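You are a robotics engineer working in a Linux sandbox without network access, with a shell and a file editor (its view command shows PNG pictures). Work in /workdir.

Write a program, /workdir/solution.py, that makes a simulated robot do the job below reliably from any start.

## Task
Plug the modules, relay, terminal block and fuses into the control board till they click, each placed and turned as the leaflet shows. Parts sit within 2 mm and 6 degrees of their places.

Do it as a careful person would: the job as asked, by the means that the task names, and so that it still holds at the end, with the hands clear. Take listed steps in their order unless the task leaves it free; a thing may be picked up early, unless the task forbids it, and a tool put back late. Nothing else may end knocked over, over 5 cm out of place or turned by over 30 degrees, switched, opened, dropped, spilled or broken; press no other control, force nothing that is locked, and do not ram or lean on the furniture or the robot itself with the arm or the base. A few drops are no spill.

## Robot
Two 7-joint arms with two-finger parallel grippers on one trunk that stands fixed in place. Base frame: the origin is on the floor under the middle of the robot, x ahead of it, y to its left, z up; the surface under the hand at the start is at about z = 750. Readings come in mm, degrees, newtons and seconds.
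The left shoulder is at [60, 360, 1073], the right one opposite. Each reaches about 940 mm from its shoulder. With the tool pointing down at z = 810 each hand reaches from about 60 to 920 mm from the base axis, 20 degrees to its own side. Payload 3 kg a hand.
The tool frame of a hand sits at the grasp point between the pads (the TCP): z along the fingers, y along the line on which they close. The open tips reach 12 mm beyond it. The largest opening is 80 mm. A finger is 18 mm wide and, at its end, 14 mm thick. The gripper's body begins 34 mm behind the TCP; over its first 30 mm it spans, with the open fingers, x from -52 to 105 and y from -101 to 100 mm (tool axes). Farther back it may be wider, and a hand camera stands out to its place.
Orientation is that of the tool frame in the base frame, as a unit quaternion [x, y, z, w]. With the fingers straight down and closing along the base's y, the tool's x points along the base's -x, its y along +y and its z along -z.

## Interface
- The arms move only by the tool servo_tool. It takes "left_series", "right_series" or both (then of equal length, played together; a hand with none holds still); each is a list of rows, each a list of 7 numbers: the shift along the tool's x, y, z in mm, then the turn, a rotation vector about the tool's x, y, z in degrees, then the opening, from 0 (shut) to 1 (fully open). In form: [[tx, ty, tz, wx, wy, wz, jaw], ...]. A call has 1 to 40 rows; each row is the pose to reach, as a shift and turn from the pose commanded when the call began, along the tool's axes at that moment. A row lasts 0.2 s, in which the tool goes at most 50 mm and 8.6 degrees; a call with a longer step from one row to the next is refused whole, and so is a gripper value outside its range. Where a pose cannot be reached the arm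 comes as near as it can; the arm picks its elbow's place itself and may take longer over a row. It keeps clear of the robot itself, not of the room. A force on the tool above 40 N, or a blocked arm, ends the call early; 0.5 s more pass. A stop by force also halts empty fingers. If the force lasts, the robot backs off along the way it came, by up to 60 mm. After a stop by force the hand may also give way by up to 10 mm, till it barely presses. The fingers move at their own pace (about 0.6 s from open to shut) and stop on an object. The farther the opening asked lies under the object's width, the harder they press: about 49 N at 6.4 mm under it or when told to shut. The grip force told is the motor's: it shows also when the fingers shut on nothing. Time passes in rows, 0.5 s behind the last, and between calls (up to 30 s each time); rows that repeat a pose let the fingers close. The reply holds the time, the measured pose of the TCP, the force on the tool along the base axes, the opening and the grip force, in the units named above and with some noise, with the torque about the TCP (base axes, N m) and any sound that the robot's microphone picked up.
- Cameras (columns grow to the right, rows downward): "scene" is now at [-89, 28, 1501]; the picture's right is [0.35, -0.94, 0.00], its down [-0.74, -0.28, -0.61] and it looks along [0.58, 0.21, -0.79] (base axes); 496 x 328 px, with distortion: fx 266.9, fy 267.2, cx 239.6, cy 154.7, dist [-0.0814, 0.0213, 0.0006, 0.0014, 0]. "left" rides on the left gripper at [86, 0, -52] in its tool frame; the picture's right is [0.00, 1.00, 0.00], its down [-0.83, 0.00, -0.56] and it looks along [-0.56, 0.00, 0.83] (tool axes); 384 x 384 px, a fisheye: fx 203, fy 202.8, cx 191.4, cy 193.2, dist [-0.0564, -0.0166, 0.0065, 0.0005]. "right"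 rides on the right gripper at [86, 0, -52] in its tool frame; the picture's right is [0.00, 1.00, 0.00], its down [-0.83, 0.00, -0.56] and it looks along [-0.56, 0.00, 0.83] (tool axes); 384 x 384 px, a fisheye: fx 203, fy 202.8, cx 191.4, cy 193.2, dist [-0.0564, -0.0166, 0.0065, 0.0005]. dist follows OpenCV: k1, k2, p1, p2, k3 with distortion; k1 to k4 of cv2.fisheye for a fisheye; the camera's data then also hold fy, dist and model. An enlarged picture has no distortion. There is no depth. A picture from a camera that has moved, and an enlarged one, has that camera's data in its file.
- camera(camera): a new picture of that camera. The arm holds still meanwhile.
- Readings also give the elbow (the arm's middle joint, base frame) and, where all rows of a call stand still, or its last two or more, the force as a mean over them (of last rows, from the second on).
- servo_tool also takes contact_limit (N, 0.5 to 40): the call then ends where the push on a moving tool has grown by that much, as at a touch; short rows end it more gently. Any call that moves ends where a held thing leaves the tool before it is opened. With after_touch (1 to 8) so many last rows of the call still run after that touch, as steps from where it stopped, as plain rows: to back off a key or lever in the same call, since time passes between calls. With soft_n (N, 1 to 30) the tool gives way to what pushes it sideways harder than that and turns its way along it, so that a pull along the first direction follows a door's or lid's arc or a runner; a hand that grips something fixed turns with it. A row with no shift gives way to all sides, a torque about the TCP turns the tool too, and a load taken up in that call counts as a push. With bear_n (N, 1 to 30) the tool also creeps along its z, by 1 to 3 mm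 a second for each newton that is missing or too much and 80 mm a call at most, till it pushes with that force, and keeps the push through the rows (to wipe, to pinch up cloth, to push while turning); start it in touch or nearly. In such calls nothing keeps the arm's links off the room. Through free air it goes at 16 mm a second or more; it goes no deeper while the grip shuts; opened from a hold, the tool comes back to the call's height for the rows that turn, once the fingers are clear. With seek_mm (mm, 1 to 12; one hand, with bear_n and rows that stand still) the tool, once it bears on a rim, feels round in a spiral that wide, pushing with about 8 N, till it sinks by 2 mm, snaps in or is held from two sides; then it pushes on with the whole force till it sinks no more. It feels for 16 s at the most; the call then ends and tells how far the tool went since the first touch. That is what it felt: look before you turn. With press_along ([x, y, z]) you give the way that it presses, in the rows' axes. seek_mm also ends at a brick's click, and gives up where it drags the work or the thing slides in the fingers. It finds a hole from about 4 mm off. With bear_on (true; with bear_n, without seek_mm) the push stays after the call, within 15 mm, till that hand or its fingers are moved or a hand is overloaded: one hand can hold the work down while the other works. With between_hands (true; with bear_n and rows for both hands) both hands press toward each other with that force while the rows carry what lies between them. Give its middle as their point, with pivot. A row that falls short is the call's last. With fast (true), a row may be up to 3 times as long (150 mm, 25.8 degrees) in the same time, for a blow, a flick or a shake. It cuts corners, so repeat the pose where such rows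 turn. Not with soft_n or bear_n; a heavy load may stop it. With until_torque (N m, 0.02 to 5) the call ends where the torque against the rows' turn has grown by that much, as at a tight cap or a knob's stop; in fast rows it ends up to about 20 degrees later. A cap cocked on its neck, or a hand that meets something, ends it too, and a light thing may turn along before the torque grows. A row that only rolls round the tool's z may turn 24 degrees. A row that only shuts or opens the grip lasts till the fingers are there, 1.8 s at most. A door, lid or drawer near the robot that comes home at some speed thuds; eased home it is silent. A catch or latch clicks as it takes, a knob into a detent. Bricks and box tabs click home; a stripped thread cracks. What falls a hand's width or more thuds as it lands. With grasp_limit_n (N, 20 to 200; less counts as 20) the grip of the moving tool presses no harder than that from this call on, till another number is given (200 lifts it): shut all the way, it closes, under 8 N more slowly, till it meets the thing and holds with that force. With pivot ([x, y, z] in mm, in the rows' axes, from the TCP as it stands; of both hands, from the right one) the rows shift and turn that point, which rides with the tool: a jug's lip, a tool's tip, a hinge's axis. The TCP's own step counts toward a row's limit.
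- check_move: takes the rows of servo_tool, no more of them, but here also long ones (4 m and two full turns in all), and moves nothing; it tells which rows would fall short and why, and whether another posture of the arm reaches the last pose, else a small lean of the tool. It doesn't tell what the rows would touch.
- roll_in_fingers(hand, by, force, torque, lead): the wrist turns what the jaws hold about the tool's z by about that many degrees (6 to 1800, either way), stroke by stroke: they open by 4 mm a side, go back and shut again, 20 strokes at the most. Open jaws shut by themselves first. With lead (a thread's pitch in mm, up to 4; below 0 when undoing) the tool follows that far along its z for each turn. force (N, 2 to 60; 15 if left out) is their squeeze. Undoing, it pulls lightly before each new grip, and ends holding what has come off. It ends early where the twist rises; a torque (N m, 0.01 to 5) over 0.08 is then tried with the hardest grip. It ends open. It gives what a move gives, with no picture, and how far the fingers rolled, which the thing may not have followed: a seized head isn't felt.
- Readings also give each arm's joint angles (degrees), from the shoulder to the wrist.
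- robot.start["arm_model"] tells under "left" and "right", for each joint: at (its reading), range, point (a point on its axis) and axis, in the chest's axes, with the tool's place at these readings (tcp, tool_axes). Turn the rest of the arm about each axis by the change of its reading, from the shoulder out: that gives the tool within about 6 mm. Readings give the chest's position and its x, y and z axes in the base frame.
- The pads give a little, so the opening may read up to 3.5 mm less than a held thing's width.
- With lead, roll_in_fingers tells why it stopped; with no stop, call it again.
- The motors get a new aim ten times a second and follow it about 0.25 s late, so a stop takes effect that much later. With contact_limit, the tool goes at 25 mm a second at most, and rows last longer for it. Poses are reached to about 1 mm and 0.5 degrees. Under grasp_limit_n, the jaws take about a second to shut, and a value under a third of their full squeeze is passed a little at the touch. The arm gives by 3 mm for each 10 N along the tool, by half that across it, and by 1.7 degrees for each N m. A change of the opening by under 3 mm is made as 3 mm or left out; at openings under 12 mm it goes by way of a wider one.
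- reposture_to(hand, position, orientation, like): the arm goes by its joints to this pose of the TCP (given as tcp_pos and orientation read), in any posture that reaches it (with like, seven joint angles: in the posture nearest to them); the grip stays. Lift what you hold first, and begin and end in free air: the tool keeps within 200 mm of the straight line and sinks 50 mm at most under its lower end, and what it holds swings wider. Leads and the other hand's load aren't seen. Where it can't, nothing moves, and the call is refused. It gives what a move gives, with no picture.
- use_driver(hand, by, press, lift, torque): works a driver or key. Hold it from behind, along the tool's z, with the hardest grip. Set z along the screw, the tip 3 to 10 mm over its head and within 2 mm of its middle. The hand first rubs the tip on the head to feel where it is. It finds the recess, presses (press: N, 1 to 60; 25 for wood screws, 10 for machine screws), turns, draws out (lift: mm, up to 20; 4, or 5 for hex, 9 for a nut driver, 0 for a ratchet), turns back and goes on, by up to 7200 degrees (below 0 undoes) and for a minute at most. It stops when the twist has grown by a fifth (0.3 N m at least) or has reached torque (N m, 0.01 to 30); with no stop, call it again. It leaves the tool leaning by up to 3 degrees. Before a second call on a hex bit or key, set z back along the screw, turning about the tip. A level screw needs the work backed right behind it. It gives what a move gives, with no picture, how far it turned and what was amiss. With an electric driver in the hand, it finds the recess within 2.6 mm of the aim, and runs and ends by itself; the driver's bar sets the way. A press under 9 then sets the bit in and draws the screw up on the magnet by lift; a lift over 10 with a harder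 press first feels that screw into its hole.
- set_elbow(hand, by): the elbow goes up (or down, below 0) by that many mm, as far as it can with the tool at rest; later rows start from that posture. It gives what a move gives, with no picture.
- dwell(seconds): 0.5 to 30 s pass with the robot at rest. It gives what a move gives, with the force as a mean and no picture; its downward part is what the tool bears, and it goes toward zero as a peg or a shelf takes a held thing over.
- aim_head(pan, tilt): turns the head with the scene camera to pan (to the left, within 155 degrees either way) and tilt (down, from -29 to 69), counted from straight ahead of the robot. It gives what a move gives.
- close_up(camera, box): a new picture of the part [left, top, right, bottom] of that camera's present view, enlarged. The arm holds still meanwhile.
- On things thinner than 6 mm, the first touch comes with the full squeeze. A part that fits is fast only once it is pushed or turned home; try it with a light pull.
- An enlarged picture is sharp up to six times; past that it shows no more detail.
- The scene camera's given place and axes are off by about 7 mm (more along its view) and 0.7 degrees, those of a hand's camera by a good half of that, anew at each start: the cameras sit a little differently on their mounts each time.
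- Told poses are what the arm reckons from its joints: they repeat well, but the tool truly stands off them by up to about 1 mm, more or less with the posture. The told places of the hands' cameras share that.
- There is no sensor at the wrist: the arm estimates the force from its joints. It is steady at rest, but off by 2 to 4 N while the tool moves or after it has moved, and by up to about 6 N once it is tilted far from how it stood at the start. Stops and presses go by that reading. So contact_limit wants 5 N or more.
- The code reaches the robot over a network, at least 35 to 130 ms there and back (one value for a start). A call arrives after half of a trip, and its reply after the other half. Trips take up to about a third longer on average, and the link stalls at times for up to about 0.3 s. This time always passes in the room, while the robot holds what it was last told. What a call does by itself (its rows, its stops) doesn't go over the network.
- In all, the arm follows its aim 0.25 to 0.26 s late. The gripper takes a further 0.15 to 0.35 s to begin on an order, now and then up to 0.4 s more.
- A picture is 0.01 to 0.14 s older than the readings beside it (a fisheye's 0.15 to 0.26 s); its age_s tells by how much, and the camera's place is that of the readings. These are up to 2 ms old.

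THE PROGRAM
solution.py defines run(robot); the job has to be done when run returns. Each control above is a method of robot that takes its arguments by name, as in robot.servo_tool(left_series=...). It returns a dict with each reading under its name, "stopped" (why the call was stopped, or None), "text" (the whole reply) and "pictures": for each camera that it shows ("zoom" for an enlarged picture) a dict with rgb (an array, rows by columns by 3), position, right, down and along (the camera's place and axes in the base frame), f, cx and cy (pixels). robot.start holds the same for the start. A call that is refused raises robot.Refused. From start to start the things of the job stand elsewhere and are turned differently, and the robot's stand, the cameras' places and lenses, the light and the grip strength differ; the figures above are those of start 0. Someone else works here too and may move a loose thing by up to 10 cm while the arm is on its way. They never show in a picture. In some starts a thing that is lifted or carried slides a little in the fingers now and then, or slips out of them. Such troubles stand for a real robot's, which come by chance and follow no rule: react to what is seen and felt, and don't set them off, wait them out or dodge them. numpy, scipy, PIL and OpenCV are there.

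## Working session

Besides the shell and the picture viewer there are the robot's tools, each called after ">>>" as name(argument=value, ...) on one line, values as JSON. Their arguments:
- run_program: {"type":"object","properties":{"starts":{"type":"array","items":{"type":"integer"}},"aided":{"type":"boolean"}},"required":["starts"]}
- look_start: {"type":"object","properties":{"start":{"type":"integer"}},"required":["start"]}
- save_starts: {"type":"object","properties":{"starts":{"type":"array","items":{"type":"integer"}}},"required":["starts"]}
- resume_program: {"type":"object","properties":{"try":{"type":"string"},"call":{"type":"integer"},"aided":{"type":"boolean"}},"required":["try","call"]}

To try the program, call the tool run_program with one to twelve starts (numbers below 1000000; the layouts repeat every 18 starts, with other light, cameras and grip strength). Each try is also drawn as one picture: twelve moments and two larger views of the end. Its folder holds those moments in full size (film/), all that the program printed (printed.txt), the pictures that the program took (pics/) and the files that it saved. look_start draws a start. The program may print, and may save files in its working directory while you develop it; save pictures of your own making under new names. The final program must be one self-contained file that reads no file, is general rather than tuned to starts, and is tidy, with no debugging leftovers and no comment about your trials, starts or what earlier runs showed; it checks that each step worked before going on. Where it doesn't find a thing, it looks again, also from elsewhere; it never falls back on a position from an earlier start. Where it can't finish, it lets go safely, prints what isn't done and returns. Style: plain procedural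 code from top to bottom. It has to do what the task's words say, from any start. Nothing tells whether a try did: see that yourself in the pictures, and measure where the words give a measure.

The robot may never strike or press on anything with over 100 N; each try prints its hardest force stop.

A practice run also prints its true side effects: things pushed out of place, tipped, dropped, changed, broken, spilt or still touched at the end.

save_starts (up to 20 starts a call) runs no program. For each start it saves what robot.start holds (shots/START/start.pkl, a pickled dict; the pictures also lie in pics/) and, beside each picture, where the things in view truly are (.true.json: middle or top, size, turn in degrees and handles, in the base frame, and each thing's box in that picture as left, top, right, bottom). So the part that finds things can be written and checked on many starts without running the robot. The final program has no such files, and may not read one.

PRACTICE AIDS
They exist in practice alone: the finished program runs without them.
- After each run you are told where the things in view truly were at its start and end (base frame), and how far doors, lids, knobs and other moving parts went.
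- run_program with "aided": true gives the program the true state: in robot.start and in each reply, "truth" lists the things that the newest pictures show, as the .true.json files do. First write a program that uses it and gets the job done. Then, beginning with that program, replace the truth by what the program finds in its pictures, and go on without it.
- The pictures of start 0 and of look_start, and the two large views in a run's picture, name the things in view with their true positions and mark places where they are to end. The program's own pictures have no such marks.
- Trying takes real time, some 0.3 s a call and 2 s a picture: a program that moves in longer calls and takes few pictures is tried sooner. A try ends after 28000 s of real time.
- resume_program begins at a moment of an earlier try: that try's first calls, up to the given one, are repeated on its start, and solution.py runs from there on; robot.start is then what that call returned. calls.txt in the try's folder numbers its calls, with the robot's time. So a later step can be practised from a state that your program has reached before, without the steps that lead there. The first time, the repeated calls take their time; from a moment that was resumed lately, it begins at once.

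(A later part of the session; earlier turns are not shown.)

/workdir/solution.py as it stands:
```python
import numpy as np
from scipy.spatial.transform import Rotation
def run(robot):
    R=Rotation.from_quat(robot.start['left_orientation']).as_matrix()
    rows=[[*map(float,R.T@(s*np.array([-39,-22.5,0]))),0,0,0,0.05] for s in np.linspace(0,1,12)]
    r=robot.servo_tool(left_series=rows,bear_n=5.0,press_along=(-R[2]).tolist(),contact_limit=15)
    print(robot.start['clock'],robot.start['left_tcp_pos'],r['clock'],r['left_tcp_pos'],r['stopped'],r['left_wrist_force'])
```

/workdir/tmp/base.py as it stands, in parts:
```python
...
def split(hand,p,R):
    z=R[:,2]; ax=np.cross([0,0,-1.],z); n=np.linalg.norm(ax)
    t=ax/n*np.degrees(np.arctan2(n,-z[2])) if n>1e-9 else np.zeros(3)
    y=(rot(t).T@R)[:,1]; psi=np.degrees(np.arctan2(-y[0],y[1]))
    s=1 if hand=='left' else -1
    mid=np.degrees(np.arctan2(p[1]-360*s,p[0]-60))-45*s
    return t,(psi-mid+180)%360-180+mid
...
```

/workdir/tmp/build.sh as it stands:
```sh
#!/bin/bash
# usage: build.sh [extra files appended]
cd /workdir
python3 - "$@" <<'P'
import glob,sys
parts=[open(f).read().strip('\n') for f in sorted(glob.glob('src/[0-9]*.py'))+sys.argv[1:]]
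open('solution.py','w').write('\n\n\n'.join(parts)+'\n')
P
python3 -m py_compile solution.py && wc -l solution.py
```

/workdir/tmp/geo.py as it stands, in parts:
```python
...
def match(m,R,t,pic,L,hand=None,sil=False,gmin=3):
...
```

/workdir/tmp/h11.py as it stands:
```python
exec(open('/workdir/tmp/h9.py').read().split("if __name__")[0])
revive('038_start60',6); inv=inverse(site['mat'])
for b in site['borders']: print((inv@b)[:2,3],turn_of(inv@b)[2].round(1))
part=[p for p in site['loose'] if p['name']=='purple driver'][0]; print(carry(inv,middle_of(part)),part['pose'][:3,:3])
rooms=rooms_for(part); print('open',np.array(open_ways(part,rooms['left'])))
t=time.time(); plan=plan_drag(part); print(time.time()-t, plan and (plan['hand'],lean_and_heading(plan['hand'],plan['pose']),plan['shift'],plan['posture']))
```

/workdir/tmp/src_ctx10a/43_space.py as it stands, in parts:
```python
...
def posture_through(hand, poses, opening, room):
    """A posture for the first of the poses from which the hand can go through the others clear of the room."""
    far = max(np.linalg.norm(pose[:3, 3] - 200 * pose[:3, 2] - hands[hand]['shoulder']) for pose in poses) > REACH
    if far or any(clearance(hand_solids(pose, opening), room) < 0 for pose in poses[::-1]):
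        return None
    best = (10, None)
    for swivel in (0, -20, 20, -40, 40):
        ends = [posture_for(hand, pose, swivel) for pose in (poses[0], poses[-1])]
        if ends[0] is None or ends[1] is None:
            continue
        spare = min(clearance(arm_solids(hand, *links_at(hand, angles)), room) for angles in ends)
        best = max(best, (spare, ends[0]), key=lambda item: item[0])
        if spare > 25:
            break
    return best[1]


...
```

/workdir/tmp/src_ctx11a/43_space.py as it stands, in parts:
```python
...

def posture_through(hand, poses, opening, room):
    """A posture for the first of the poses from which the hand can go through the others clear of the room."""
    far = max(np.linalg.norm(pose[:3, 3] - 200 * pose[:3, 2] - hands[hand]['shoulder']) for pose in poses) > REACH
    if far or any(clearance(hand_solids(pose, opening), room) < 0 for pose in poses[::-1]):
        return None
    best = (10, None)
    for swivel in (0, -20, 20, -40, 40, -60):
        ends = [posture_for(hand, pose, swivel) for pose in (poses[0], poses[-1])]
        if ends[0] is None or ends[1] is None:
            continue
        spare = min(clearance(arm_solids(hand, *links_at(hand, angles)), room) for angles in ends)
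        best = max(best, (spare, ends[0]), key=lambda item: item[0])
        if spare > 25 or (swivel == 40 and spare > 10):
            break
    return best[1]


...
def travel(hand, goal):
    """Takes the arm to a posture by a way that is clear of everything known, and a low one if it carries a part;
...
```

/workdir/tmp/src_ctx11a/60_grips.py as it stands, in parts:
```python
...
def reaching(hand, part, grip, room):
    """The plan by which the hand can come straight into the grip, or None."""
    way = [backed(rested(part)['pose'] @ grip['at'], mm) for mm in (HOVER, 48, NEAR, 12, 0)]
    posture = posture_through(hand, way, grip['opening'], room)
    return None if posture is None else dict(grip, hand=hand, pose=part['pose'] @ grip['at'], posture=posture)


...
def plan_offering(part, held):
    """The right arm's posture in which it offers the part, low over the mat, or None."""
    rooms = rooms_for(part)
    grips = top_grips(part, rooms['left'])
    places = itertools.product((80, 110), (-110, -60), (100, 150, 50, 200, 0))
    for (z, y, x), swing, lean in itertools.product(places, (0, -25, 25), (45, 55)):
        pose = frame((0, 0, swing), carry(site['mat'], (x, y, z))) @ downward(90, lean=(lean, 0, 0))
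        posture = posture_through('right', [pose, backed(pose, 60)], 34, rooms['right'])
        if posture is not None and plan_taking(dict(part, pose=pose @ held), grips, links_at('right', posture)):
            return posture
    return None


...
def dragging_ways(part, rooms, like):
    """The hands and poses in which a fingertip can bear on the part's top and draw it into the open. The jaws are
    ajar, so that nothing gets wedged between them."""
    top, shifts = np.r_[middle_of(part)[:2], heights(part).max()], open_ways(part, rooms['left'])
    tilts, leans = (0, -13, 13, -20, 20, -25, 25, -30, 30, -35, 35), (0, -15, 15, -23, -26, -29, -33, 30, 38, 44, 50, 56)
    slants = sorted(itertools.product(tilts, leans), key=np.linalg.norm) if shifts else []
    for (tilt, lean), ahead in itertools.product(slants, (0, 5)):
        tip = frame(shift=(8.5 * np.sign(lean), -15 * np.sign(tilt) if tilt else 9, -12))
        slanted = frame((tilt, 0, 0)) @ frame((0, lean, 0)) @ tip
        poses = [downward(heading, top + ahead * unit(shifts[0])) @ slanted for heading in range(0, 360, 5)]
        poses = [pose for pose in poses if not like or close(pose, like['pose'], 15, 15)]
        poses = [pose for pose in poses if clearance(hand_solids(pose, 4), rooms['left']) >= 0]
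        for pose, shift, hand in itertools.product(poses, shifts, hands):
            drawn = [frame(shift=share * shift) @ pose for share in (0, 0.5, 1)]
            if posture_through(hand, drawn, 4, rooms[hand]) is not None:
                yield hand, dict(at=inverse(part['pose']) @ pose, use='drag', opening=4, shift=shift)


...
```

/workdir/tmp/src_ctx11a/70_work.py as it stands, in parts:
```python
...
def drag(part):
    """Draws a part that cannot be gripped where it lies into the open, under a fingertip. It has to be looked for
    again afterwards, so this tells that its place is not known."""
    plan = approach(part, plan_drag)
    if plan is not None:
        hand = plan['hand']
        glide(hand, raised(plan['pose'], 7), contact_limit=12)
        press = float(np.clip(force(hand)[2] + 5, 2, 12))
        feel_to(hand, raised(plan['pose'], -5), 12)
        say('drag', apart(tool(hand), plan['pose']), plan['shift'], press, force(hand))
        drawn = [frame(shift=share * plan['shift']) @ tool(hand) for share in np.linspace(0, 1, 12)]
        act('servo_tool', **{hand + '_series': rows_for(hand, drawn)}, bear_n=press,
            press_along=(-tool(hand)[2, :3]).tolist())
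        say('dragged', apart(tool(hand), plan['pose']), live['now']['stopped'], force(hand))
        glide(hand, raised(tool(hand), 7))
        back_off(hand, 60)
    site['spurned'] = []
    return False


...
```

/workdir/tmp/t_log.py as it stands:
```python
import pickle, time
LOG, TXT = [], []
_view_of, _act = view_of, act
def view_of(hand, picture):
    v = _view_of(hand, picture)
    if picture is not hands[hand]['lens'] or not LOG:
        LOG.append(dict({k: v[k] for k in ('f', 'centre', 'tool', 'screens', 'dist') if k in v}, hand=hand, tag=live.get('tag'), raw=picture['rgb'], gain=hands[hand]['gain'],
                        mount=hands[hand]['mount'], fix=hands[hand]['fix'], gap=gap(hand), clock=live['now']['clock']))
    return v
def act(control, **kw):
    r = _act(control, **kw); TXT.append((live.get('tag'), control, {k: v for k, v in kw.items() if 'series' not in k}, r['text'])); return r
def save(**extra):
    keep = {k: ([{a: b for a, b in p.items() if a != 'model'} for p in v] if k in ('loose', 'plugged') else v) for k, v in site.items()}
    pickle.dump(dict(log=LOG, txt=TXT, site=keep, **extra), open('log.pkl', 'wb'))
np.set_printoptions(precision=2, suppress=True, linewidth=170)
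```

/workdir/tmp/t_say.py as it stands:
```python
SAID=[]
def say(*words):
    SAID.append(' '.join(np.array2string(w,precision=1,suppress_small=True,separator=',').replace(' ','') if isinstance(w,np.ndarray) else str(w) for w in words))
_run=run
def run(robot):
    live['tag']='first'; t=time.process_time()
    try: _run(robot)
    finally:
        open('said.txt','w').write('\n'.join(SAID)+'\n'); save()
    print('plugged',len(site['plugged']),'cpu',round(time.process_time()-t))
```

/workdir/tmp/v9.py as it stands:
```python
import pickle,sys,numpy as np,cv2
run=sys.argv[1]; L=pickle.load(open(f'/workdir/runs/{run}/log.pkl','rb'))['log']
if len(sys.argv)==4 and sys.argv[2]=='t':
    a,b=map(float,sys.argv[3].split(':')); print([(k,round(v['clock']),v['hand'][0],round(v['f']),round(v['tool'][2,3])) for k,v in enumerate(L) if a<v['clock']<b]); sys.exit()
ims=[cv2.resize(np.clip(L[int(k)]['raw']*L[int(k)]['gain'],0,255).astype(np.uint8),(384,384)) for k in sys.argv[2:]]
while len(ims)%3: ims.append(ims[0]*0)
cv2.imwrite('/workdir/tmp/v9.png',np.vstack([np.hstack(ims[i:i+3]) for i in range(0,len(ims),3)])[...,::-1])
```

```bash
cd /workdir && sed -i 's/bear_n=press,$/bear_n=press, contact_limit=18,/' src/70_work.py && grep -n -A1 "bear_n=press" src/70_work.py; python3 - <<'P'
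import glob,re
for f in sorted(glob.glob('runs/0[23]*/said.txt')):
    L=open(f).read().split('\n'); head=''
    for k,l in enumerate(L):
        if l.startswith('====='): head=l[6:]
        if l.startswith('LOST'):
            nm=' '.join(head.split()[:-1]); nxt=None; h=head
            for m in L[k+1:]:
                if m.startswith('====='): h=m[6:]
                if m.startswith('plan') and h.startswith(nm): nxt=m.split()[2]+m.split()[-1]; break
            print(f[5:-9],head,l[:32],'|',L[k-1][:18],'->',nxt)
P
```

```text
425:        act('servo_tool', **{hand + '_series': rows_for(hand, drawn)}, bear_n=press, contact_limit=18,
426-            press_along=(-tool(hand)[2, :3]).tolist())
022_start11 terminal block 1226 LOST [91.2,-113.7,81.2] 0.0 Fals | no plan -> give[80.9,-104.7,5.7]
022_start7 terminal block 1050 LOST [18.9,-73.4,184.4] 0.0 unpl | no way to socket -> None
023_start1 red fuse 737 LOST [22.5,-9.4,94.4] 0.0 unplan | gap 4.2 5.2 -> drag[23.9,-0.4,25.3]
023_start1 red fuse 922 LOST [3.8,-5.1,91.8] 0.0 unplann | gap 18.6 20.2 -> move[26.4,1.9,23.7]
023_start11 in the way blue fuse LOST [102.5,3.8,51.8] 0.0 unplan | gap 6.5 25.2 -> None
023_start7 purple driver 324 LOST [-136.6,34.5,67.9] 0.0 Fals | gap 19.6 22.4 -> None
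024_start14 purple driver 117 LOST [-20.5,-64.,142.9] 0.0 unpl | no way to socket -> move[-185.5,-115.6,7.5]
024_start2 red fuse 1086 LOST [17.2,-6.1,99.7] 0.0 unplan | gap 4.2 5.2 -> plug[19.,-6.8,33.3]
024_start4 blue fuse 777 LOST [15.9,-39.2,96.3] 0.0 unpla | gap 4.4 5.2 -> plug[18.6,-36.3,30.1]
024_start7 purple driver 323 LOST [31.6,-103.5,18.4] 0.0 Fals | gap 19.9 26.3 -> plug[-156.,16.4,10.1]
025_start14 green driver 454 LOST [140.6,-133.2,27.8] 0.0 Fal | gap 20.1 21.0 -> move[-83.3,-89.3,10.1]
025_start14 blue fuse 1189 LOST [15.6,-33.4,96.9] 0.0 unpla | gap 4.2 5.2 -> plug[18.2,-36.2,30.3]
026_start0 relay 479 LOST [120.,-100.9,38.9] 0.0 Fals | no way to socket -> give[11.2,-121.7,7.]
026_start6 purple driver 368 LOST [5.5,-6.5,90.2] 0.0 unplann | no way to socket -> move[73.9,14.2,17.]
026_start8 purple driver 386 LOST [22.6,19.7,94.3] 0.0 unplan | no way to socket -> move[39.5,14.4,22.3]
026_start8 relay 779 LOST [140.5,-101.5,30.6] 0.0 Fal | gap 19.0 19.6 -> move[57.9,-19.9,27.5]
027_start24 purple driver 225 LOST [127.8,-117.2,28.6] 0.0 Fal | not offered -> give[-23.2,-163.3,6.5]
027_start24 terminal block 664 LOST [140.4,-115.2,40.3] 0.0 Fal | no way to socket -> move[111.6,-147.7,9.8]
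027_start34 purple driver 280 LOST [128.3,-118.4,64.3] 0.0 unp | gap 20.0 20.3 -> give[122.4,-110.8,7.7]
032_start19 relay 535 LOST [62.7,-35.6,89.7] 0.2 unpla | no way to socket -> move[155.9,-9.,12.3]
032_start33 processor 140 LOST [239.5,-115.2,27.1] 0.0 Fal | gap 46.1 46.3 -> move[262.5,-134.3,7.2]
032_start33 processor 181 LOST [263.2,-132.8,13.2] 0.4 Fal | gap 46.4 46.8 -> None
034_start41 green driver 516 LOST [60.8,13.8,88.9] 0.0 unplan | no way to socket -> give[255.8,71.5,8.8]
034_start42 purple driver 111 LOST [135.6,-122.8,28.4] 0.8 Fal | not offered -> give[137.1,-166.2,5.7]
034_start42 purple driver 254 LOST [141.6,-113.9,13.3] 0.0 Fal | gap 21.6 25.5 -> move[-171.2,1.4,7.]
034_start44 terminal block 659 LOST [119.7,-116.,27.5] 0.0 Fals | gap 19.0 19.6 -> move[181.8,-12.6,10.]
038_start46 relay 678 LOST [55.8,-32.9,116.7] 0.0 unpl | no way to socket -> move[160.5,-25.5,14.5]
038_start55 terminal block 731 LOST [120.2,-110.3,99.2] 0.0 unp | not offered -> move[89.3,-75.4,5.5]
039_start65 purple driver 363 LOST [-9.6,9.9,116.3] 0.0 unplan | no way to socket -> move[-220.1,7.5,5.6]
039_start65 purple driver 985 LOST [21.6,23.1,117.8] 0.0 unpla | no way to socket -> move[124.9,5.5,5.9]
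039_start83 relay 665 LOST [54.,-96.,106.2] 0.0 unplan | no way to socket -> move[108.,-144.2,10.2]
039_start83 terminal block 872 LOST [52.5,-78.4,111.2] 0.0 unpl | no way to socket -> give[59.5,-187.4,5.6]
```

```bash
cd /workdir && sed -i 's/places = itertools.product((80, 110), (-110, -60), (100, 150, 50, 200, 0))/places = itertools.product((80, 110), (-70, -110), (120, 160, 70, 200, 20))/' src/60_grips.py && cat tmp/h4.py | head -40
```

```text
exec(open('/workdir/tmp/off.py').read())
# carry routes offline: prints max extra height and number of legs
_sw=swing_to; LEG=[]
def swing_to(hand,angles):
    LEG.append((joints(hand),angles)); return _sw(hand,angles)
def put(hand,angles,g):
    _sw(hand,angles); live['now']=dict(live['now'],**{hand+'_finger_gap':g}); hands[hand]['jaw']=0
def go(hand,goal):
    LEG.clear(); t=time.time(); ok=travel(hand,goal)
    if not ok:
        st=joints(hand); A,B=(links_at(hand,q)[2] for q in (st,goal)); room=standing()
        print('FAIL',hand,carry(inverse(site['mat']),A[:3,3]),lean_and_heading(hand,A),st,clearance(limb(hand,st),room),'\n  ',carry(inverse(site['mat']),B[:3,3]),lean_and_heading(hand,B),goal,clearance(limb(hand,goal),room))
        for a,b in ((24,0),(0,20),(24,20)):
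            put(hand,posture_for(hand,backed(A,a),st[2]),gap(hand)); print(a,b,travel(hand,posture_for(hand,raised(B,b),goal[2])))
        return 'FAIL'
    z=max(links_at(hand,q)[2][2,3] for a,b in LEG for q in np.linspace(a,b,6))-site['mat'][2,3]
    return '%d/%.0f%s'%(len(LEG),z,'(%.0fs)'%(time.time()-t) if time.time()-t>3 else '')
def rest(hand):
    put(hand,hands[hand]['parked'],30); hands[hand]['jaw']=30
def job0(s):
    world(s); out=[]
    for k,(name,_,_) in enumerate(STEPS):
        part=max((p for p in site['loose'] if p['name']==name),key=lambda p:-p['pose'][1,3]); o=name[:2]+':'
        for _ in range(2):
            plan=plan_pick(part)
            if plan is None: o+='none'; break
            h=plan['hand']; held=inverse(plan['at']); site['loose']=[p for p in site['loose'] if p is not part]
            if posture_for(h,backed(plan['pose'],26),plan['posture'][2]) is None: print(h,plan['posture'],[posture_for(h,backed(plan['pose'],m),plan['posture'][2]) for m in (50,26,0)],lean_and_heading(h,plan['pose']))
            put(h,posture_for(h,backed(plan["pose"],26),plan['posture'][2]),plan['width'])
            if plan['use']=='give':
                g=plan_offering(part,held); o+='o'+go(h,g); put(h,g,plan['width'])
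                q=dict(part,pose=links_at(h,g)[2]@held); plan=plan_taking(q,top_grips(q,standing()),links_at(h,g)); rest(h); h='left'
                put(h,posture_for(h,plan['pose'],plan['posture'][2]),plan['width'])
            if plan['use']=='plug':
                o+='p'+go(h,plugging(seat_for(part),plan['at'],plan['width'],standing())); rest(h); break
            r=plan_setting_down(h,part,held); o+='m'+go(h,r[0]); rest(h)
            part['pose']=r[1]@held; site['loose'].append(part)
        out.append(o); site['loose']=[p for p in site['loose'] if p is not part]; site['plugged'].append(dict(part,pose=seat_of(k)))
    return ' '.join([str(s)]+out)
def job(s):
```

```bash
cd /workdir && sed -i "s/g=plan_offering(part,held); o+='o'+go(h,g);/g=plan_offering(part,held); o+='o(%.0f,%.0f)'%tuple(carry(inverse(site['mat']),links_at(h,g)[2][:3,3])[:2])+go(h,g);/" tmp/h4.py && tail -5 tmp/h4.py && time timeout 560 python3 tmp/h4.py > tmp/h4.out 2>&1; python3 - <<'P'
import re,collections
t=open('/workdir/tmp/h4.out').read()
for l in t.split('\n'):
    if re.match(r'\d+ pr',l): print(l.split()[0],dict(collections.Counter(re.findall(r'o\((-?\d+,-?\d+)\)',l))),'maxz o',max(map(int,re.findall(r'\)\d+/(\d+)',l)),default=0),'p',max(map(int,re.findall(r'p\d+/(\d+)',l))), 'FAIL' in l, 'none' in l)
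    elif l: print(l[:150])
P
```

```text
def job(s):
    try: return job0(s)
    except Exception as e:
        import traceback; return '%d %s'%(s,[l.line[:90] for l in traceback.extract_tb(e.__traceback__)][1])
with Pool(2) as p: print('\n'.join(p.map(job,list(map(int,sys.argv[1:])) or range(18),1)))
0 {'120,-70': 8} maxz o 80 p 90 False False
1 {'120,-70': 7} maxz o 80 p 90 False False
2 {'120,-70': 8} maxz o 80 p 90 False False
3 {'120,-70': 8} maxz o 85 p 90 False False
4 {'120,-70': 7} maxz o 85 p 90 False False
5 {'120,-70': 8} maxz o 84 p 100 False False
6 {'120,-70': 8} maxz o 80 p 90 False False
7 {'120,-70': 7} maxz o 80 p 90 False True
8 {'120,-70': 8} maxz o 80 p 90 False False
9 {'120,-70': 8} maxz o 80 p 90 False False
10 {'120,-70': 8} maxz o 80 p 90 False False
11 {'120,-70': 7} maxz o 80 p 90 True True
12 {'120,-70': 8} maxz o 80 p 90 True False
13 {'120,-70': 8} maxz o 80 p 90 False False
14 {'120,-70': 8} maxz o 80 p 102 False False
15 {'120,-70': 8} maxz o 80 p 102 True False
16 {'120,-70': 8} maxz o 84 p 90 False False
17 {'120,-70': 8} maxz o 80 p 90 False False
real	1m43.103s
user	3m5.424s
sys	0m0.635s
```

```bash
cd /workdir && grep -E "^(7|11|12|15) " tmp/h4.out | sed 's/(120,-70)//g'; python3 -u tmp/h4.py 11 12 15 2>&1 | grep -v " pr:" | cut -c1-200
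```

```text
7 pr:p2/83 pu:m5/79o2/80p2/90 pu:m4/64o4/80p2/90 pu:m11/87o5/80p2/90 gr:o6/80p2/90 re:o2/80p4/90 te:m3/64o4/80p4/89 re:none bl:m2/50o4/80p4/90
11 pr:p6/83 pu:m3/63o4/80p2/90 pu:m3/64o6/80p2/90 pu:mFAILo3/80p2/90 gr:o5/80p2/90 re:o6/80p4/90 te:o3/80p10/89 re:o2/80p4/90 bl:none
12 pr:p5/87 pu:o2/80p2/90 pu:m3/78o3/80p2/90 pu:mFAILo2/80p2/90 gr:o6/80p2/90 re:o2/80p4/90 te:m1/38o2/80p4/89 re:o3/80p4/90 bl:m2/50o4/80p4/90
15 pr:m3/40p4/86 pu:o3/80p3/102 pu:m1/40o4/80p8/102 pu:m3/101o6/80p3/102 gr:mFAILo5/80p3/102 re:o3/80p4/90 te:m2/50o7/80p4/89 re:m3/51o4/80p4/90 bl:m3/64o2/80p4/90
FAIL left [-179.81  -66.98   39.17] [10.11 -8.16  0.   51.37] [  6.21  17.7  -20.   159.9   17.47  -7.11  21.46] 5.275604259523732 
   [ 137.86 -114.79   40.21] [12.91  1.44  0.   96.37] [103.8   30.32 -60.   153.87  42.2   27.19 100.94] 9.407615846566312
24 0 False
0 20 False
24 20 False
FAIL left [-203.11    7.06   43.33] [24.97 -1.19  0.   87.27] [ 10.25  30.86 -20.   125.35 -35.79  25.4  113.08] 9.74276675847771 
   [ 163.93 -114.41   46.18] [24.97 -1.2   0.   87.27] [ 99.3   51.54 -60.   127.43  34.62  46.58 102.43] 12.593471367843375
24 0 False
0 20 False
24 20 False
FAIL left [-36.78 -85.3   38.07] [  0.     0.03   0.   -20.94] [ 34.73  13.03 -40.   164.04  54.73  10.22 -79.77] 2.9606962476292553 
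   [ 137.69 -114.21   38.51] [   0.02    0.04    0.   -110.94] [  71.3     9.55  -40.    169.42   61.99    6.95 -141.07] 12.199669591891716
24 0 True
0 20 False
24 20 False
```

```bash
cd /workdir && python3 - <<'P'
f='src/43_space.py'; s=open(f).read()
s=s.replace('''def posture_through(hand, poses, opening, room):
    """A posture for the first of the poses from which the hand can go through the others clear of the room."""''','''def posture_through(hand, poses, opening, room, cramped=False):
    """A posture for the first of the poses from which the hand can go through the others clear of the room. In a
    cramped place the elbow may swivel farther."""''')
s=s.replace("for swivel in (0, -20, 20, -40, 40, -60):","for swivel in (0, -20, 20, -40, 40) + (-60,) * cramped:")
s=s.replace("if spare > 25 or (swivel == 40 and spare > 10):","if spare > 25:")
open(f,'w').write(s)
f='src/60_grips.py'; s=open(f).read()
s=s.replace("posture = posture_through(hand, way, grip['opening'], room)","posture = posture_through(hand, way, grip['opening'], room, grip['use'] == 'drag')")
s=s.replace("if posture_through(hand, drawn, 4, rooms[hand]) is not None:","if posture_through(hand, drawn, 4, rooms[hand], True) is not None:")
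open(f,'w').write(s)
P
python3 -u tmp/h4.py 11 12 2>&1 | sed 's/(120,-70)//g'| cut -c1-200; cat >> tmp/h11.py <<'P'
print('travel',travel(plan['hand'],plan['posture'])); 
P
python3 tmp/h11.py | tail -2
```

```text
11 pr:p6/83 pu:m3/63o4/80p2/90 pu:m3/64o6/80p2/90 pu:m12/86o4/80p2/90 gr:o5/80p2/90 re:o6/80p4/90 te:o3/80p10/89 re:o2/80p4/90 bl:none
12 pr:p5/87 pu:o2/80p2/90 pu:m3/78o3/80p2/90 pu:m4/65o4/80p2/90 gr:o6/80p2/90 re:o2/80p4/90 te:m1/38o2/80p4/89 re:o3/80p4/90 bl:m2/50o4/80p4/90
1.7158122062683105 ('left', array([ 30.41, -11.09,   0.  , 109.66]), array([-22.5 , -38.97,   0.  ]), array([ 55.42,  53.35, -60.  , 129.09,  47.41,  16.42,  75.71]))
travel True
```

```bash
cd /workdir && tmp/build.sh tmp/t_log.py tmp/t_say.py
```

```text
1943 solution.py
```

>>> run_program(starts=[61,62,63,64,66,67,68,69,70,71,72,73])

```text
start 61: the program ran to its end; ended at 1029 s after 637 calls; force stops 1, the hardest at 44 N; side effects: none; picture: runs/041_start61/film.png
truly, at the start (base frame, mm): purple driver module middle [461.0, 420.0, 759.0], turned 6.0 degrees; purple driver module middle [657.0, 451.0, 759.0], turned -85.0 degrees; purple driver module middle [620.0, 395.0, 759.0], turned 92.0 degrees; green driver module middle [495.0, 173.0, 759.0], turned -111.0 degrees; processor module middle [505.0, 237.0, 760.0], turned -106.0 degrees; red blade fuse middle [688.0, 229.0, 754.0], turned -65.0 degrees; blue blade fuse middle [515.0, 111.0, 754.0], turned -77.0 degrees; orange relay middle [420.0, 308.0, 760.0], turned -161.0 degrees; terminal block middle [682.0, 77.0, 758.0], turned -42.0 degrees; glue bottle cap middle [570.0, -170.0, 901.0], turned -90.0 degrees; parts holder middle [587.0, 90.0, 759.0], turned -90.0 degrees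; glue bottle middle [570.0, -170.0, 821.0], turned -90.0 degrees; control board leaflet middle [815.0, 308.0, 885.0], turned -91.0 degrees
truly, at the end (base frame, mm): purple driver module middle [627.0, 337.0, 783.0], turned -89.0 degrees; purple driver module middle [627.0, 261.0, 783.0], turned -90.0 degrees; purple driver module middle [627.0, 299.0, 783.0], turned -91.0 degrees; green driver module middle [627.0, 223.0, 783.0], turned -90.0 degrees; processor module middle [575.0, 327.0, 780.0], turned -91.0 degrees; red blade fuse middle [591.0, 261.0, 781.0], turned -91.0 degrees; blue blade fuse middle [561.0, 261.0, 781.0], turned -91.0 degrees; orange relay middle [591.0, 222.0, 783.0], turned -90.0 degrees; terminal block middle [559.0, 222.0, 781.0], turned -90.0 degrees; glue bottle cap middle [570.0, -170.0, 901.0], turned -90.0 degrees; glue bottle middle [570.0, -170.0, 821.0], turned -90.0 degrees
All parts are plugged in.
plugged 9 cpu 130

start 62: the program ran to its end; ended at 1240 s after 819 calls; force stops 1, the hardest at 48 N; side effects: none; picture: runs/041_start62/film.png
truly, at the start (base frame, mm): purple driver module middle [415.0, 300.0, 759.0], turned -116.0 degrees; purple driver module middle [337.0, 272.0, 759.0], turned -76.0 degrees; purple driver module middle [451.0, 462.0, 759.0], turned -59.0 degrees; green driver module middle [351.0, 196.0, 759.0], turned -43.0 degrees; processor module middle [346.0, 105.0, 760.0], turned 151.0 degrees; red blade fuse middle [397.0, 82.0, 754.0], turned 119.0 degrees; blue blade fuse middle [454.0, 211.0, 754.0], turned 97.0 degrees; orange relay middle [392.0, 360.0, 760.0], turned -81.0 degrees; terminal block middle [482.0, 149.0, 763.0], turned -46.0 degrees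; glue bottle cap middle [470.0, -120.0, 901.0], turned -90.0 degrees; glue bottle middle [470.0, -120.0, 821.0], turned -90.0 degrees; parts holder middle [492.0, 136.0, 759.0], turned -95.0 degrees; control board leaflet middle [701.0, 288.0, 885.0], turned -90.0 degrees
truly, at the end (base frame, mm): purple driver module middle [527.0, 349.0, 783.0], turned -90.0 degrees; purple driver module middle [527.0, 387.0, 783.0], turned -90.0 degrees; purple driver module middle [527.0, 311.0, 783.0], turned -90.0 degrees; green driver module middle [527.0, 273.0, 783.0], turned -90.0 degrees; processor module middle [475.0, 377.0, 780.0], turned -90.0 degrees; red blade fuse middle [491.0, 311.0, 781.0], turned -90.0 degrees; blue blade fuse middle [461.0, 311.0, 781.0], turned -90.0 degrees; orange relay middle [491.0, 272.0, 783.0], turned -90.0 degrees; terminal block middle [459.0, 272.0, 781.0], turned -90.0 degrees; glue bottle cap middle [470.0, -120.0, 901.0], turned -90.0 degrees; glue bottle middle [470.0, -120.0, 821.0], turned -90.0 degrees
All parts are plugged in.
plugged 9 cpu 239

start 63: the program ran to its end; ended at 1231 s after 788 calls; force stops 1, the hardest at 40 N; side effects: none; picture: runs/041_start63/film.png
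truly, at the start (base frame, mm): purple driver module middle [451.0, 204.0, 759.0], turned 30.0 degrees; purple driver module middle [446.0, 400.0, 759.0], turned -1.0 degrees; purple driver module middle [624.0, 269.0, 759.0], turned -139.0 degrees; green driver module middle [453.0, 280.0, 759.0], turned -10.0 degrees; processor module middle [470.0, 458.0, 760.0], turned -86.0 degrees; red blade fuse middle [391.0, 190.0, 754.0], turned 85.0 degrees; blue blade fuse middle [461.0, 510.0, 754.0], turned -94.0 degrees; orange relay middle [629.0, 106.0, 760.0], turned -96.0 degrees; terminal block middle [577.0, 203.0, 758.0], turned 65.0 degrees; glue bottle cap middle [520.0, -120.0, 901.0], turned -90.0 degrees; parts holder middle [537.0, 140.0, 759.0], turned -90.0 degrees; glue bottle middle [520.0, -120.0, 821.0], turned -90.0 degrees; control board leaflet middle [780.0, 345.0, 885.0], turned -83.0 degrees
truly, at the end (base frame, mm): purple driver module middle [577.0, 387.0, 783.0], turned -91.0 degrees; purple driver module middle [577.0, 311.0, 783.0], turned -90.0 degrees; purple driver module middle [577.0, 349.0, 783.0], turned -90.0 degrees; green driver module middle [577.0, 273.0, 783.0], turned -91.0 degrees; processor module middle [525.0, 377.0, 780.0], turned -90.0 degrees; red blade fuse middle [541.0, 311.0, 781.0], turned -90.0 degrees; blue blade fuse middle [511.0, 311.0, 781.0], turned -90.0 degrees; orange relay middle [541.0, 272.0, 783.0], turned -91.0 degrees; terminal block middle [509.0, 272.0, 781.0], turned -90.0 degrees; glue bottle cap middle [520.0, -120.0, 901.0], turned -90.0 degrees; glue bottle middle [520.0, -120.0, 821.0], turned -90.0 degrees
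All parts are plugged in.
plugged 9 cpu 180

start 64: the program ran to its end; ended at 685 s after 675 calls; force stops 1, the hardest at 42 N; side effects: none; picture: runs/041_start64/film.png
truly, at the start (base frame, mm): purple driver module middle [563.0, 497.0, 759.0], turned -137.0 degrees; purple driver module middle [569.0, 382.0, 759.0], turned -56.0 degrees; purple driver module middle [502.0, 240.0, 759.0], turned -87.0 degrees; green driver module middle [740.0, 209.0, 759.0], turned 126.0 degrees; processor module middle [497.0, 165.0, 760.0], turned 111.0 degrees; blue blade fuse middle [548.0, 140.0, 754.0], turned 39.0 degrees; orange relay middle [553.0, 260.0, 760.0], turned -17.0 degrees; terminal block middle [605.0, 193.0, 763.0], turned 77.0 degrees; glue bottle cap middle [620.0, -70.0, 901.0], turned -90.0 degrees; glue bottle middle [620.0, -70.0, 821.0], turned -90.0 degrees; parts holder middle [637.0, 190.0, 759.0], turned -90.0 degrees
truly, at the end (base frame, mm): purple driver module middle [563.0, 497.0, 759.0], turned -137.0 degrees; purple driver module middle [569.0, 382.0, 759.0], turned -56.0 degrees; purple driver module middle [502.0, 240.0, 759.0], turned -87.0 degrees; green driver module middle [740.0, 209.0, 759.0], turned 126.0 degrees; processor module middle [500.0, 125.0, 761.0], turned -94.0 degrees; red blade fuse middle [531.0, 202.0, 754.0], turned 31.0 degrees; blue blade fuse middle [546.0, 170.0, 754.0], turned 42.0 degrees; orange relay middle [553.0, 256.0, 760.0], turned -9.0 degrees; terminal block middle [605.0, 193.0, 763.0], turned 77.0 degrees; glue bottle cap middle [620.0, -70.0, 901.0], turned -90.0 degrees; glue bottle middle [620.0, -70.0, 821.0], turned -90.0 degrees
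Not plugged in: processor, purple driver, purple driver, purple driver, green driver, relay, terminal block, red fuse, blue fuse
plugged 0 cpu 386

start 66: the program ran to its end; ended at 928 s after 582 calls; force stops 2, the hardest at 47 N; side effects: none; picture: runs/041_start66/film.png
truly, at the start (base frame, mm): purple driver module middle [487.0, 494.0, 759.0], turned 27.0 degrees; purple driver module middle [401.0, 87.0, 759.0], turned 121.0 degrees; purple driver module middle [432.0, 513.0, 759.0], turned 32.0 degrees; green driver module middle [337.0, 135.0, 759.0], turned -56.0 degrees; processor module middle [386.0, 214.0, 760.0], turned 38.0 degrees; red blade fuse middle [452.0, 67.0, 754.0], turned -148.0 degrees; blue blade fuse middle [405.0, 371.0, 754.0], turned 84.0 degrees; orange relay middle [569.0, 165.0, 760.0], turned -175.0 degrees; terminal block middle [404.0, 267.0, 758.0], turned -138.0 degrees; glue bottle cap middle [470.0, -120.0, 901.0], turned -90.0 degrees; parts holder middle [487.0, 140.0, 759.0], turned -90.0 degrees; glue bottle middle [470.0, -120.0, 821.0], turned -90.0 degrees; control board leaflet middle [730.0, 328.0, 885.0], turned -79.0 degrees
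truly, at the end (base frame, mm): purple driver module middle [527.0, 311.0, 783.0], turned -90.0 degrees; purple driver module middle [527.0, 387.0, 783.0], turned -90.0 degrees; purple driver module middle [527.0, 349.0, 783.0], turned -91.0 degrees; green driver module middle [527.0, 273.0, 783.0], turned -91.0 degrees; processor module middle [475.0, 377.0, 780.0], turned -90.0 degrees; red blade fuse middle [491.0, 311.0, 781.0], turned -91.0 degrees; blue blade fuse middle [461.0, 311.0, 781.0], turned -90.0 degrees; orange relay middle [491.0, 272.0, 783.0], turned -90.0 degrees; terminal block middle [459.0, 272.0, 781.0], turned -90.0 degrees; glue bottle cap middle [470.0, -120.0, 901.0], turned -90.0 degrees; glue bottle middle [470.0, -120.0, 821.0], turned -90.0 degrees
All parts are plugged in.
plugged 9 cpu 111

start 67: the program ran to its end; ended at 888 s after 603 calls; force stops 2, the hardest at 40 N; side effects: none; picture: runs/041_start67/film.png
truly, at the start (base frame, mm): purple driver module middle [354.0, 400.0, 759.0], turned 0.0 degrees; purple driver module middle [417.0, 453.0, 759.0], turned 65.0 degrees; purple driver module middle [340.0, 208.0, 759.0], turned -145.0 degrees; green driver module middle [388.0, 198.0, 759.0], turned 176.0 degrees; processor module middle [382.0, 291.0, 760.0], turned 163.0 degrees; red blade fuse middle [368.0, 344.0, 754.0], turned 106.0 degrees; blue blade fuse middle [327.0, 531.0, 754.0], turned -33.0 degrees; orange relay middle [380.0, 157.0, 760.0], turned 89.0 degrees; terminal block middle [492.0, 267.0, 758.0], turned 94.0 degrees; glue bottle cap middle [470.0, -70.0, 901.0], turned -90.0 degrees; glue bottle middle [470.0, -70.0, 821.0], turned -90.0 degrees; parts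 holder middle [487.0, 190.0, 759.0], turned -90.0 degrees; control board leaflet middle [723.0, 384.0, 885.0], turned -78.0 degrees
truly, at the end (base frame, mm): purple driver module middle [527.0, 399.0, 783.0], turned -91.0 degrees; purple driver module middle [527.0, 361.0, 783.0], turned -90.0 degrees; purple driver module middle [527.0, 437.0, 783.0], turned -90.0 degrees; green driver module middle [527.0, 323.0, 783.0], turned -90.0 degrees; processor module middle [475.0, 427.0, 780.0], turned -90.0 degrees; red blade fuse middle [491.0, 361.0, 781.0], turned -90.0 degrees; blue blade fuse middle [461.0, 361.0, 781.0], turned -90.0 degrees; orange relay middle [491.0, 322.0, 783.0], turned -91.0 degrees; terminal block middle [459.0, 322.0, 781.0], turned -90.0 degrees; glue bottle cap middle [470.0, -70.0, 901.0], turned -90.0 degrees; glue bottle middle [470.0, -70.0, 821.0], turned -90.0 degrees
All parts are plugged in.
plugged 9 cpu 143

start 68: the program ran to its end; ended at 987 s after 643 calls; force stops 2, the hardest at 46 N; side effects: none; picture: runs/041_start68/film.png
truly, at the start (base frame, mm): purple driver module middle [677.0, 517.0, 759.0], turned -109.0 degrees; purple driver module middle [561.0, 249.0, 759.0], turned 21.0 degrees; purple driver module middle [531.0, 516.0, 759.0], turned -122.0 degrees; green driver module middle [570.0, 378.0, 759.0], turned -157.0 degrees; processor module middle [522.0, 110.0, 760.0], turned 132.0 degrees; red blade fuse middle [485.0, 68.0, 754.0], turned -91.0 degrees; orange relay middle [728.0, 138.0, 760.0], turned 122.0 degrees; terminal block middle [509.0, 282.0, 758.0], turned -137.0 degrees; glue bottle cap middle [620.0, -120.0, 901.0], turned -90.0 degrees;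 glue bottle middle [620.0, -120.0, 821.0], turned -90.0 degrees; parts holder middle [637.0, 140.0, 759.0], turned -90.0 degrees
truly, at the end (base frame, mm): purple driver module middle [677.0, 311.0, 783.0], turned -91.0 degrees; purple driver module middle [677.0, 387.0, 783.0], turned -91.0 degrees; purple driver module middle [677.0, 349.0, 783.0], turned -90.0 degrees; green driver module middle [677.0, 273.0, 783.0], turned -90.0 degrees; processor module middle [625.0, 377.0, 780.0], turned -90.0 degrees; red blade fuse middle [641.0, 311.0, 781.0], turned -90.0 degrees; blue blade fuse middle [611.0, 311.0, 781.0], turned -90.0 degrees; orange relay middle [641.0, 272.0, 783.0], turned -91.0 degrees; terminal block middle [609.0, 272.0, 781.0], turned -90.0 degrees; glue bottle cap middle [620.0, -120.0, 901.0], turned -90.0 degrees; glue bottle middle [620.0, -120.0, 821.0], turned -90.0 degrees
All parts are plugged in.
plugged 9 cpu 125

start 69: the program ran to its end; ended at 1138 s after 784 calls; force stops 2, the hardest at 40 N; side effects: none; picture: runs/041_start69/film.png
truly, at the start (base frame, mm): purple driver module middle [372.0, 372.0, 759.0], turned -7.0 degrees; purple driver module middle [332.0, 275.0, 759.0], turned 137.0 degrees; purple driver module middle [447.0, 548.0, 759.0], turned -108.0 degrees; green driver module middle [364.0, 466.0, 759.0], turned -51.0 degrees; processor module middle [321.0, 204.0, 760.0], turned 78.0 degrees; red blade fuse middle [494.0, 159.0, 753.0], turned 88.0 degrees; blue blade fuse middle [463.0, 157.0, 753.0], turned -151.0 degrees; orange relay middle [287.0, 323.0, 760.0], turned -101.0 degrees; terminal block middle [309.0, 372.0, 758.0], turned 0.0 degrees; glue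 bottle cap middle [420.0, -20.0, 901.0], turned -90.0 degrees; glue bottle middle [420.0, -20.0, 821.0], turned -90.0 degrees; parts holder middle [437.0, 240.0, 759.0], turned -90.0 degrees; control board leaflet middle [656.0, 424.0, 885.0], turned -99.0 degrees; desk lamp middle [801.0, -50.0, 978.0], turned -60.0 degrees
truly, at the end (base frame, mm): purple driver module middle [477.0, 449.0, 783.0], turned -90.0 degrees; purple driver module middle [477.0, 487.0, 783.0], turned -90.0 degrees; purple driver module middle [477.0, 411.0, 783.0], turned -90.0 degrees; green driver module middle [477.0, 373.0, 783.0], turned -90.0 degrees; processor module middle [425.0, 476.0, 780.0], turned -90.0 degrees; red blade fuse middle [441.0, 411.0, 781.0], turned -90.0 degrees; blue blade fuse middle [411.0, 411.0, 781.0], turned -89.0 degrees; orange relay middle [441.0, 372.0, 783.0], turned -90.0 degrees; terminal block middle [409.0, 372.0, 781.0], turned -90.0 degrees; glue bottle cap middle [420.0, -20.0, 901.0], turned -90.0 degrees; glue bottle middle [420.0, -20.0, 821.0], turned -90.0 degrees
All parts are plugged in.
plugged 9 cpu 191

start 70: the program ran to its end; ended at 864 s after 538 calls; force stops 2, the hardest at 40 N; side effects: none; picture: runs/041_start70/film.png
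truly, at the start (base frame, mm): purple driver module middle [439.0, 216.0, 759.0], turned 48.0 degrees; purple driver module middle [344.0, 297.0, 759.0], turned -29.0 degrees; purple driver module middle [580.0, 170.0, 759.0], turned 71.0 degrees; green driver module middle [354.0, 161.0, 759.0], turned -171.0 degrees; processor module middle [402.0, 327.0, 760.0], turned -53.0 degrees; red blade fuse middle [407.0, 390.0, 754.0], turned -70.0 degrees; blue blade fuse middle [342.0, 86.0, 754.0], turned 73.0 degrees; orange relay middle [364.0, 255.0, 760.0], turned 123.0 degrees; terminal block middle [596.0, 303.0, 758.0], turned 15.0 degrees; glue bottle cap middle [470.0, -120.0, 901.0], turned -90.0 degrees; glue bottle middle [470.0, -120.0, 821.0], turned -90.0 degrees; parts holder middle [487.0, 140.0, 759.0], turned -90.0 degrees; control board leaflet middle [750.0, 357.0, 885.0], turned -90.0 degrees
truly, at the end (base frame, mm): purple driver module middle [527.0, 387.0, 783.0], turned -90.0 degrees; purple driver module middle [527.0, 349.0, 783.0], turned -90.0 degrees; purple driver module middle [527.0, 311.0, 783.0], turned -90.0 degrees; green driver module middle [527.0, 273.0, 783.0], turned -89.0 degrees; processor module middle [475.0, 377.0, 781.0], turned -90.0 degrees; red blade fuse middle [491.0, 311.0, 781.0], turned -90.0 degrees; blue blade fuse middle [461.0, 311.0, 781.0], turned -89.0 degrees; orange relay middle [491.0, 272.0, 783.0], turned -90.0 degrees; terminal block middle [459.0, 272.0, 781.0], turned -90.0 degrees; glue bottle cap middle [470.0, -120.0, 901.0], turned -90.0 degrees; glue bottle middle [470.0, -120.0, 821.0], turned -90.0 degrees
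All parts are plugged in.
plugged 9 cpu 103

start 71: the program ran to its end; ended at 1001 s after 644 calls; force stops 0; side effects: none; picture: runs/041_start71/film.png
truly, at the start (base frame, mm): purple driver module middle [471.0, 551.0, 759.0], turned -9.0 degrees; purple driver module middle [427.0, 571.0, 759.0], turned -30.0 degrees; purple driver module middle [433.0, 264.0, 759.0], turned -128.0 degrees; green driver module middle [471.0, 429.0, 759.0], turned -28.0 degrees; processor module middle [375.0, 279.0, 760.0], turned 100.0 degrees; red blade fuse middle [410.0, 199.0, 754.0], turned -3.0 degrees; blue blade fuse middle [628.0, 249.0, 754.0], turned 120.0 degrees; orange relay middle [417.0, 330.0, 760.0], turned -57.0 degrees; terminal block middle [427.0, 483.0, 758.0], turned -83.0 degrees; glue bottle cap middle [520.0, -70.0, 901.0], turned -90.0 degrees; glue bottle middle [520.0, -70.0, 821.0], turned -90.0 degrees; parts holder middle [537.0, 190.0, 759.0], turned -90.0 degrees
truly, at the end (base frame, mm): purple driver module middle [577.0, 399.0, 783.0], turned -90.0 degrees; purple driver module middle [577.0, 361.0, 783.0], turned -90.0 degrees; purple driver module middle [577.0, 437.0, 783.0], turned -90.0 degrees; green driver module middle [577.0, 323.0, 783.0], turned -90.0 degrees; processor module middle [525.0, 427.0, 780.0], turned -90.0 degrees; red blade fuse middle [541.0, 361.0, 781.0], turned -90.0 degrees; blue blade fuse middle [511.0, 361.0, 781.0], turned -90.0 degrees; orange relay middle [541.0, 322.0, 783.0], turned -90.0 degrees; terminal block middle [509.0, 322.0, 781.0], turned -90.0 degrees; glue bottle cap middle [520.0, -70.0, 901.0], turned -90.0 degrees; glue bottle middle [520.0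, -70.0, 821.0], turned -90.0 degrees
All parts are plugged in.
plugged 9 cpu 144

start 72: the program ran to its end; ended at 971 s after 639 calls; force stops 0; side effects: none; picture: runs/041_start72/film.png
truly, at the start (base frame, mm): purple driver module middle [532.0, 489.0, 759.0], turned 51.0 degrees; purple driver module middle [444.0, 463.0, 759.0], turned -137.0 degrees; purple driver module middle [339.0, 137.0, 759.0], turned 132.0 degrees; green driver module middle [384.0, 377.0, 759.0], turned 56.0 degrees; processor module middle [348.0, 195.0, 760.0], turned 10.0 degrees; red blade fuse middle [401.0, 147.0, 754.0], turned 13.0 degrees; blue blade fuse middle [542.0, 162.0, 759.0], turned -171.0 degrees; orange relay middle [334.0, 270.0, 760.0], turned 79.0 degrees; terminal block middle [556.0, 218.0, 762.0], turned -66.0 degrees; glue bottle cap middle [470.0, -120.0, 901.0], turned -90.0 degrees; parts holder middle [496.0, 133.0, 759.0], turned -96.0 degrees; glue bottle middle [470.0, -120.0, 821.0], turned -90.0 degrees; control board leaflet middle [746.0, 335.0, 885.0], turned -107.0 degrees
truly, at the end (base frame, mm): purple driver module middle [527.0, 311.0, 783.0], turned -90.0 degrees; purple driver module middle [527.0, 349.0, 783.0], turned -90.0 degrees; purple driver module middle [527.0, 387.0, 783.0], turned -90.0 degrees; green driver module middle [527.0, 273.0, 783.0], turned -90.0 degrees; processor module middle [475.0, 377.0, 781.0], turned -90.0 degrees; red blade fuse middle [491.0, 311.0, 781.0], turned -90.0 degrees; blue blade fuse middle [461.0, 311.0, 781.0], turned -90.0 degrees; orange relay middle [491.0, 272.0, 783.0], turned -89.0 degrees; terminal block middle [459.0, 272.0, 781.0], turned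 -90.0 degrees; glue bottle cap middle [470.0, -120.0, 901.0], turned -90.0 degrees; glue bottle middle [470.0, -120.0, 821.0], turned -90.0 degrees
All parts are plugged in.
plugged 9 cpu 125

start 73: the program ran to its end; ended at 1093 s after 720 calls; force stops 0; side effects: none; picture: runs/041_start73/film.png
truly, at the start (base frame, mm): purple driver module middle [601.0, 395.0, 759.0], turned -22.0 degrees; purple driver module middle [519.0, 494.0, 759.0], turned 93.0 degrees; purple driver module middle [527.0, 37.0, 759.0], turned -86.0 degrees; green driver module middle [776.0, 72.0, 759.0], turned -172.0 degrees; processor module middle [535.0, 160.0, 760.0], turned 92.0 degrees; red blade fuse middle [547.0, 394.0, 754.0], turned 175.0 degrees; orange relay middle [578.0, 79.0, 760.0], turned 167.0 degrees; terminal block middle [588.0, 271.0, 758.0], turned -119.0 degrees; glue bottle cap middle [670.0, -170.0, 901.0], turned -90.0 degrees; glue bottle middle [670.0, -170.0, 821.0], turned -90.0 degrees; parts holder middle [687.0, 90.0, 759.0], turned -90.0 degrees
truly, at the end (base frame, mm): purple driver module middle [727.0, 299.0, 783.0], turned -91.0 degrees; purple driver module middle [727.0, 261.0, 783.0], turned -90.0 degrees; purple driver module middle [727.0, 337.0, 783.0], turned -90.0 degrees; green driver module middle [727.0, 223.0, 783.0], turned -90.0 degrees; processor module middle [675.0, 327.0, 780.0], turned -90.0 degrees; red blade fuse middle [691.0, 261.0, 781.0], turned -90.0 degrees; blue blade fuse middle [661.0, 261.0, 781.0], turned -89.0 degrees; orange relay middle [691.0, 222.0, 783.0], turned -90.0 degrees; terminal block middle [659.0, 222.0, 781.0], turned -89.0 degrees; glue bottle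 cap middle [670.0, -170.0, 901.0], turned -90.0 degrees; glue bottle middle [670.0, -170.0, 821.0], turned -90.0 degrees
All parts are plugged in.
plugged 9 cpu 156
```

```bash
cd /workdir; grep -v "board seen" runs/041_start64/said.txt | cut -c1-130 | head -70
```

```text
board cost 1.26
survey 2 ['pr', 'te', 're', 'pu', 'pu', 'gr', 'pu', 're', 'bl']
===== in the way red fuse
plan left move [-6.4,-11.3,0.,-29.4] 23.9 [74.7,96.9,1.2]
locate [0.8,0.5,-0.5,-1.1,0.3,-0.9] m2.5 a0.70 low -1.5 tilt 87
locate [0.,-0.3,0.3,-0.3,0.2,-0.4] m2.3 a0.65 low -1.3 tilt 87
down [-0.2,0.3,1.8,-0.1,-0.1,0.2] low stop
gap 21.3 23.9
set down [181.6,-113.5,15.] 21.3 False
locate [0.5,0.5,-0.6,0.1,-0.1,0.7] m2.5 a0.68 low -1.5 tilt 87
===== in the way None
===== processor 91
plan left plug [-2.8,3.2,0.,110.7] 18.3 [217.3,-151.,6.2]
locate [2.9,2.,2.9,2.2,-3.1,-0.3] m2.0 a0.62 low 1.1 tilt 1
locate [-0.2,-0.2,-0.1,0.4,-0.8,0.1] m1.6 a0.58 low 0.9 tilt 1
plan left plug [-0.2,-0.7,0.,-69.6] 18.3 [215.7,-148.5,9.]
locate [-1.1,1.2,0.3,0.5,0.8,-0.1] m2.0 a0.65 low 1.3 tilt 0
locate [-0.1,-0.2,-0.3,0.,0.2,0.] m1.9 a0.63 low 1.0 tilt 0
down [0.1,-0.5,-0.1,0.2,-0.,-0.]  None
gap 17.5 18.3
no way to socket
LOST [60.8,-72.5,95.8] 0.0 unplanned
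survey 2 ['te', 're', 'pu', 'pu', 'gr', 're', 'pu', 'bl', 'pr']
===== processor 144
plan left move [-0.6,-13.,0.,-2.5] 46.3 [66.7,-94.7,15.]
locate [1.4,-6.2,-5.7,0.1,1.,-0.2] m2.2 a0.54 low 0.2 tilt 117
plan left move [-3.9,12.4,0.,-162.7] 43.3 [73.,-93.2,9.3]
locate [-0.2,0.5,-0.3,0.2,-0.4,-0.2] m0.8 a0.47 low -0.1 tilt 116
locate [0.,0.1,0.1,0.1,-0.1,0.] m0.6 a0.43 low -0.0 tilt 116
down [0.6,-0.2,0.8,0.,-0.,0.] low None
gap 14.8 45.4
set down [238.1,-136.9,13.4] 14.8 False
locate [3.7,-9.2,-3.3,-31.,-56.7,100.5] m-0.6 a0.13 low -17.2 tilt 98
wiped [0.2,-1.5,1.2,0.1,0.1,-0.1] stopped in row 6 (left hand): the force on the tool passed its limit at 42 N (the readings are f
survey 2 ['te', 're', 'pu', 'pu', 'gr', 're', 'bl', 'pu']
survey 4 ['te', 're', 'pu', 'pu', 'gr', 're', 'pu', 'bl']
survey 6 ['te', 're', 'pu', 'pu', 'gr', 're', 'pu', 'bl']
===== processor 349
not seen
survey 2 ['te', 're', 'pu', 'pu', 'gr', 're', 'pu', 'bl']
survey 4 ['te', 're', 'pu', 'pu', 're', 'gr', 'pu', 'bl']
survey 6 ['te', 're', 'pu', 'pu', 'gr', 're', 'pu', 'bl']
===== processor 500
not seen
survey 2 ['te', 're', 'pu', 'pu', 'gr', 're', 'pu', 'bl']
survey 4 ['te', 're', 'pu', 'pu', 'gr', 're', 'pu', 'bl']
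survey 6 ['te', 're', 'pu', 'pu', 're', 'pu', 'gr', 'bl']
```

```bash
cd /workdir && python3 tmp/v9.py 041_start64 t 140:215 | cut -c1-1200
```

```text
[(68, 144, 'l', 350, 930), (69, 144, 'l', 378, 930), (70, 144, 'l', 867, 931), (71, 144, 'l', 588, 931), (72, 144, 'l', 376, 931), (73, 144, 'l', 866, 931), (74, 144, 'l', 197, 931), (75, 144, 'l', 205, 931), (76, 144, 'l', 225, 931), (77, 144, 'l', 197, 931), (78, 144, 'l', 491, 931), (79, 144, 'l', 601, 931), (80, 144, 'l', 1075, 931), (81, 144, 'l', 1075, 931), (82, 144, 'l', 614, 931), (83, 144, 'l', 480, 931), (84, 144, 'l', 853, 931), (85, 175, 'l', 751, 839), (86, 184, 'l', 828, 833), (87, 190, 'l', 567, 789), (88, 215, 'l', 700, 814)]
```

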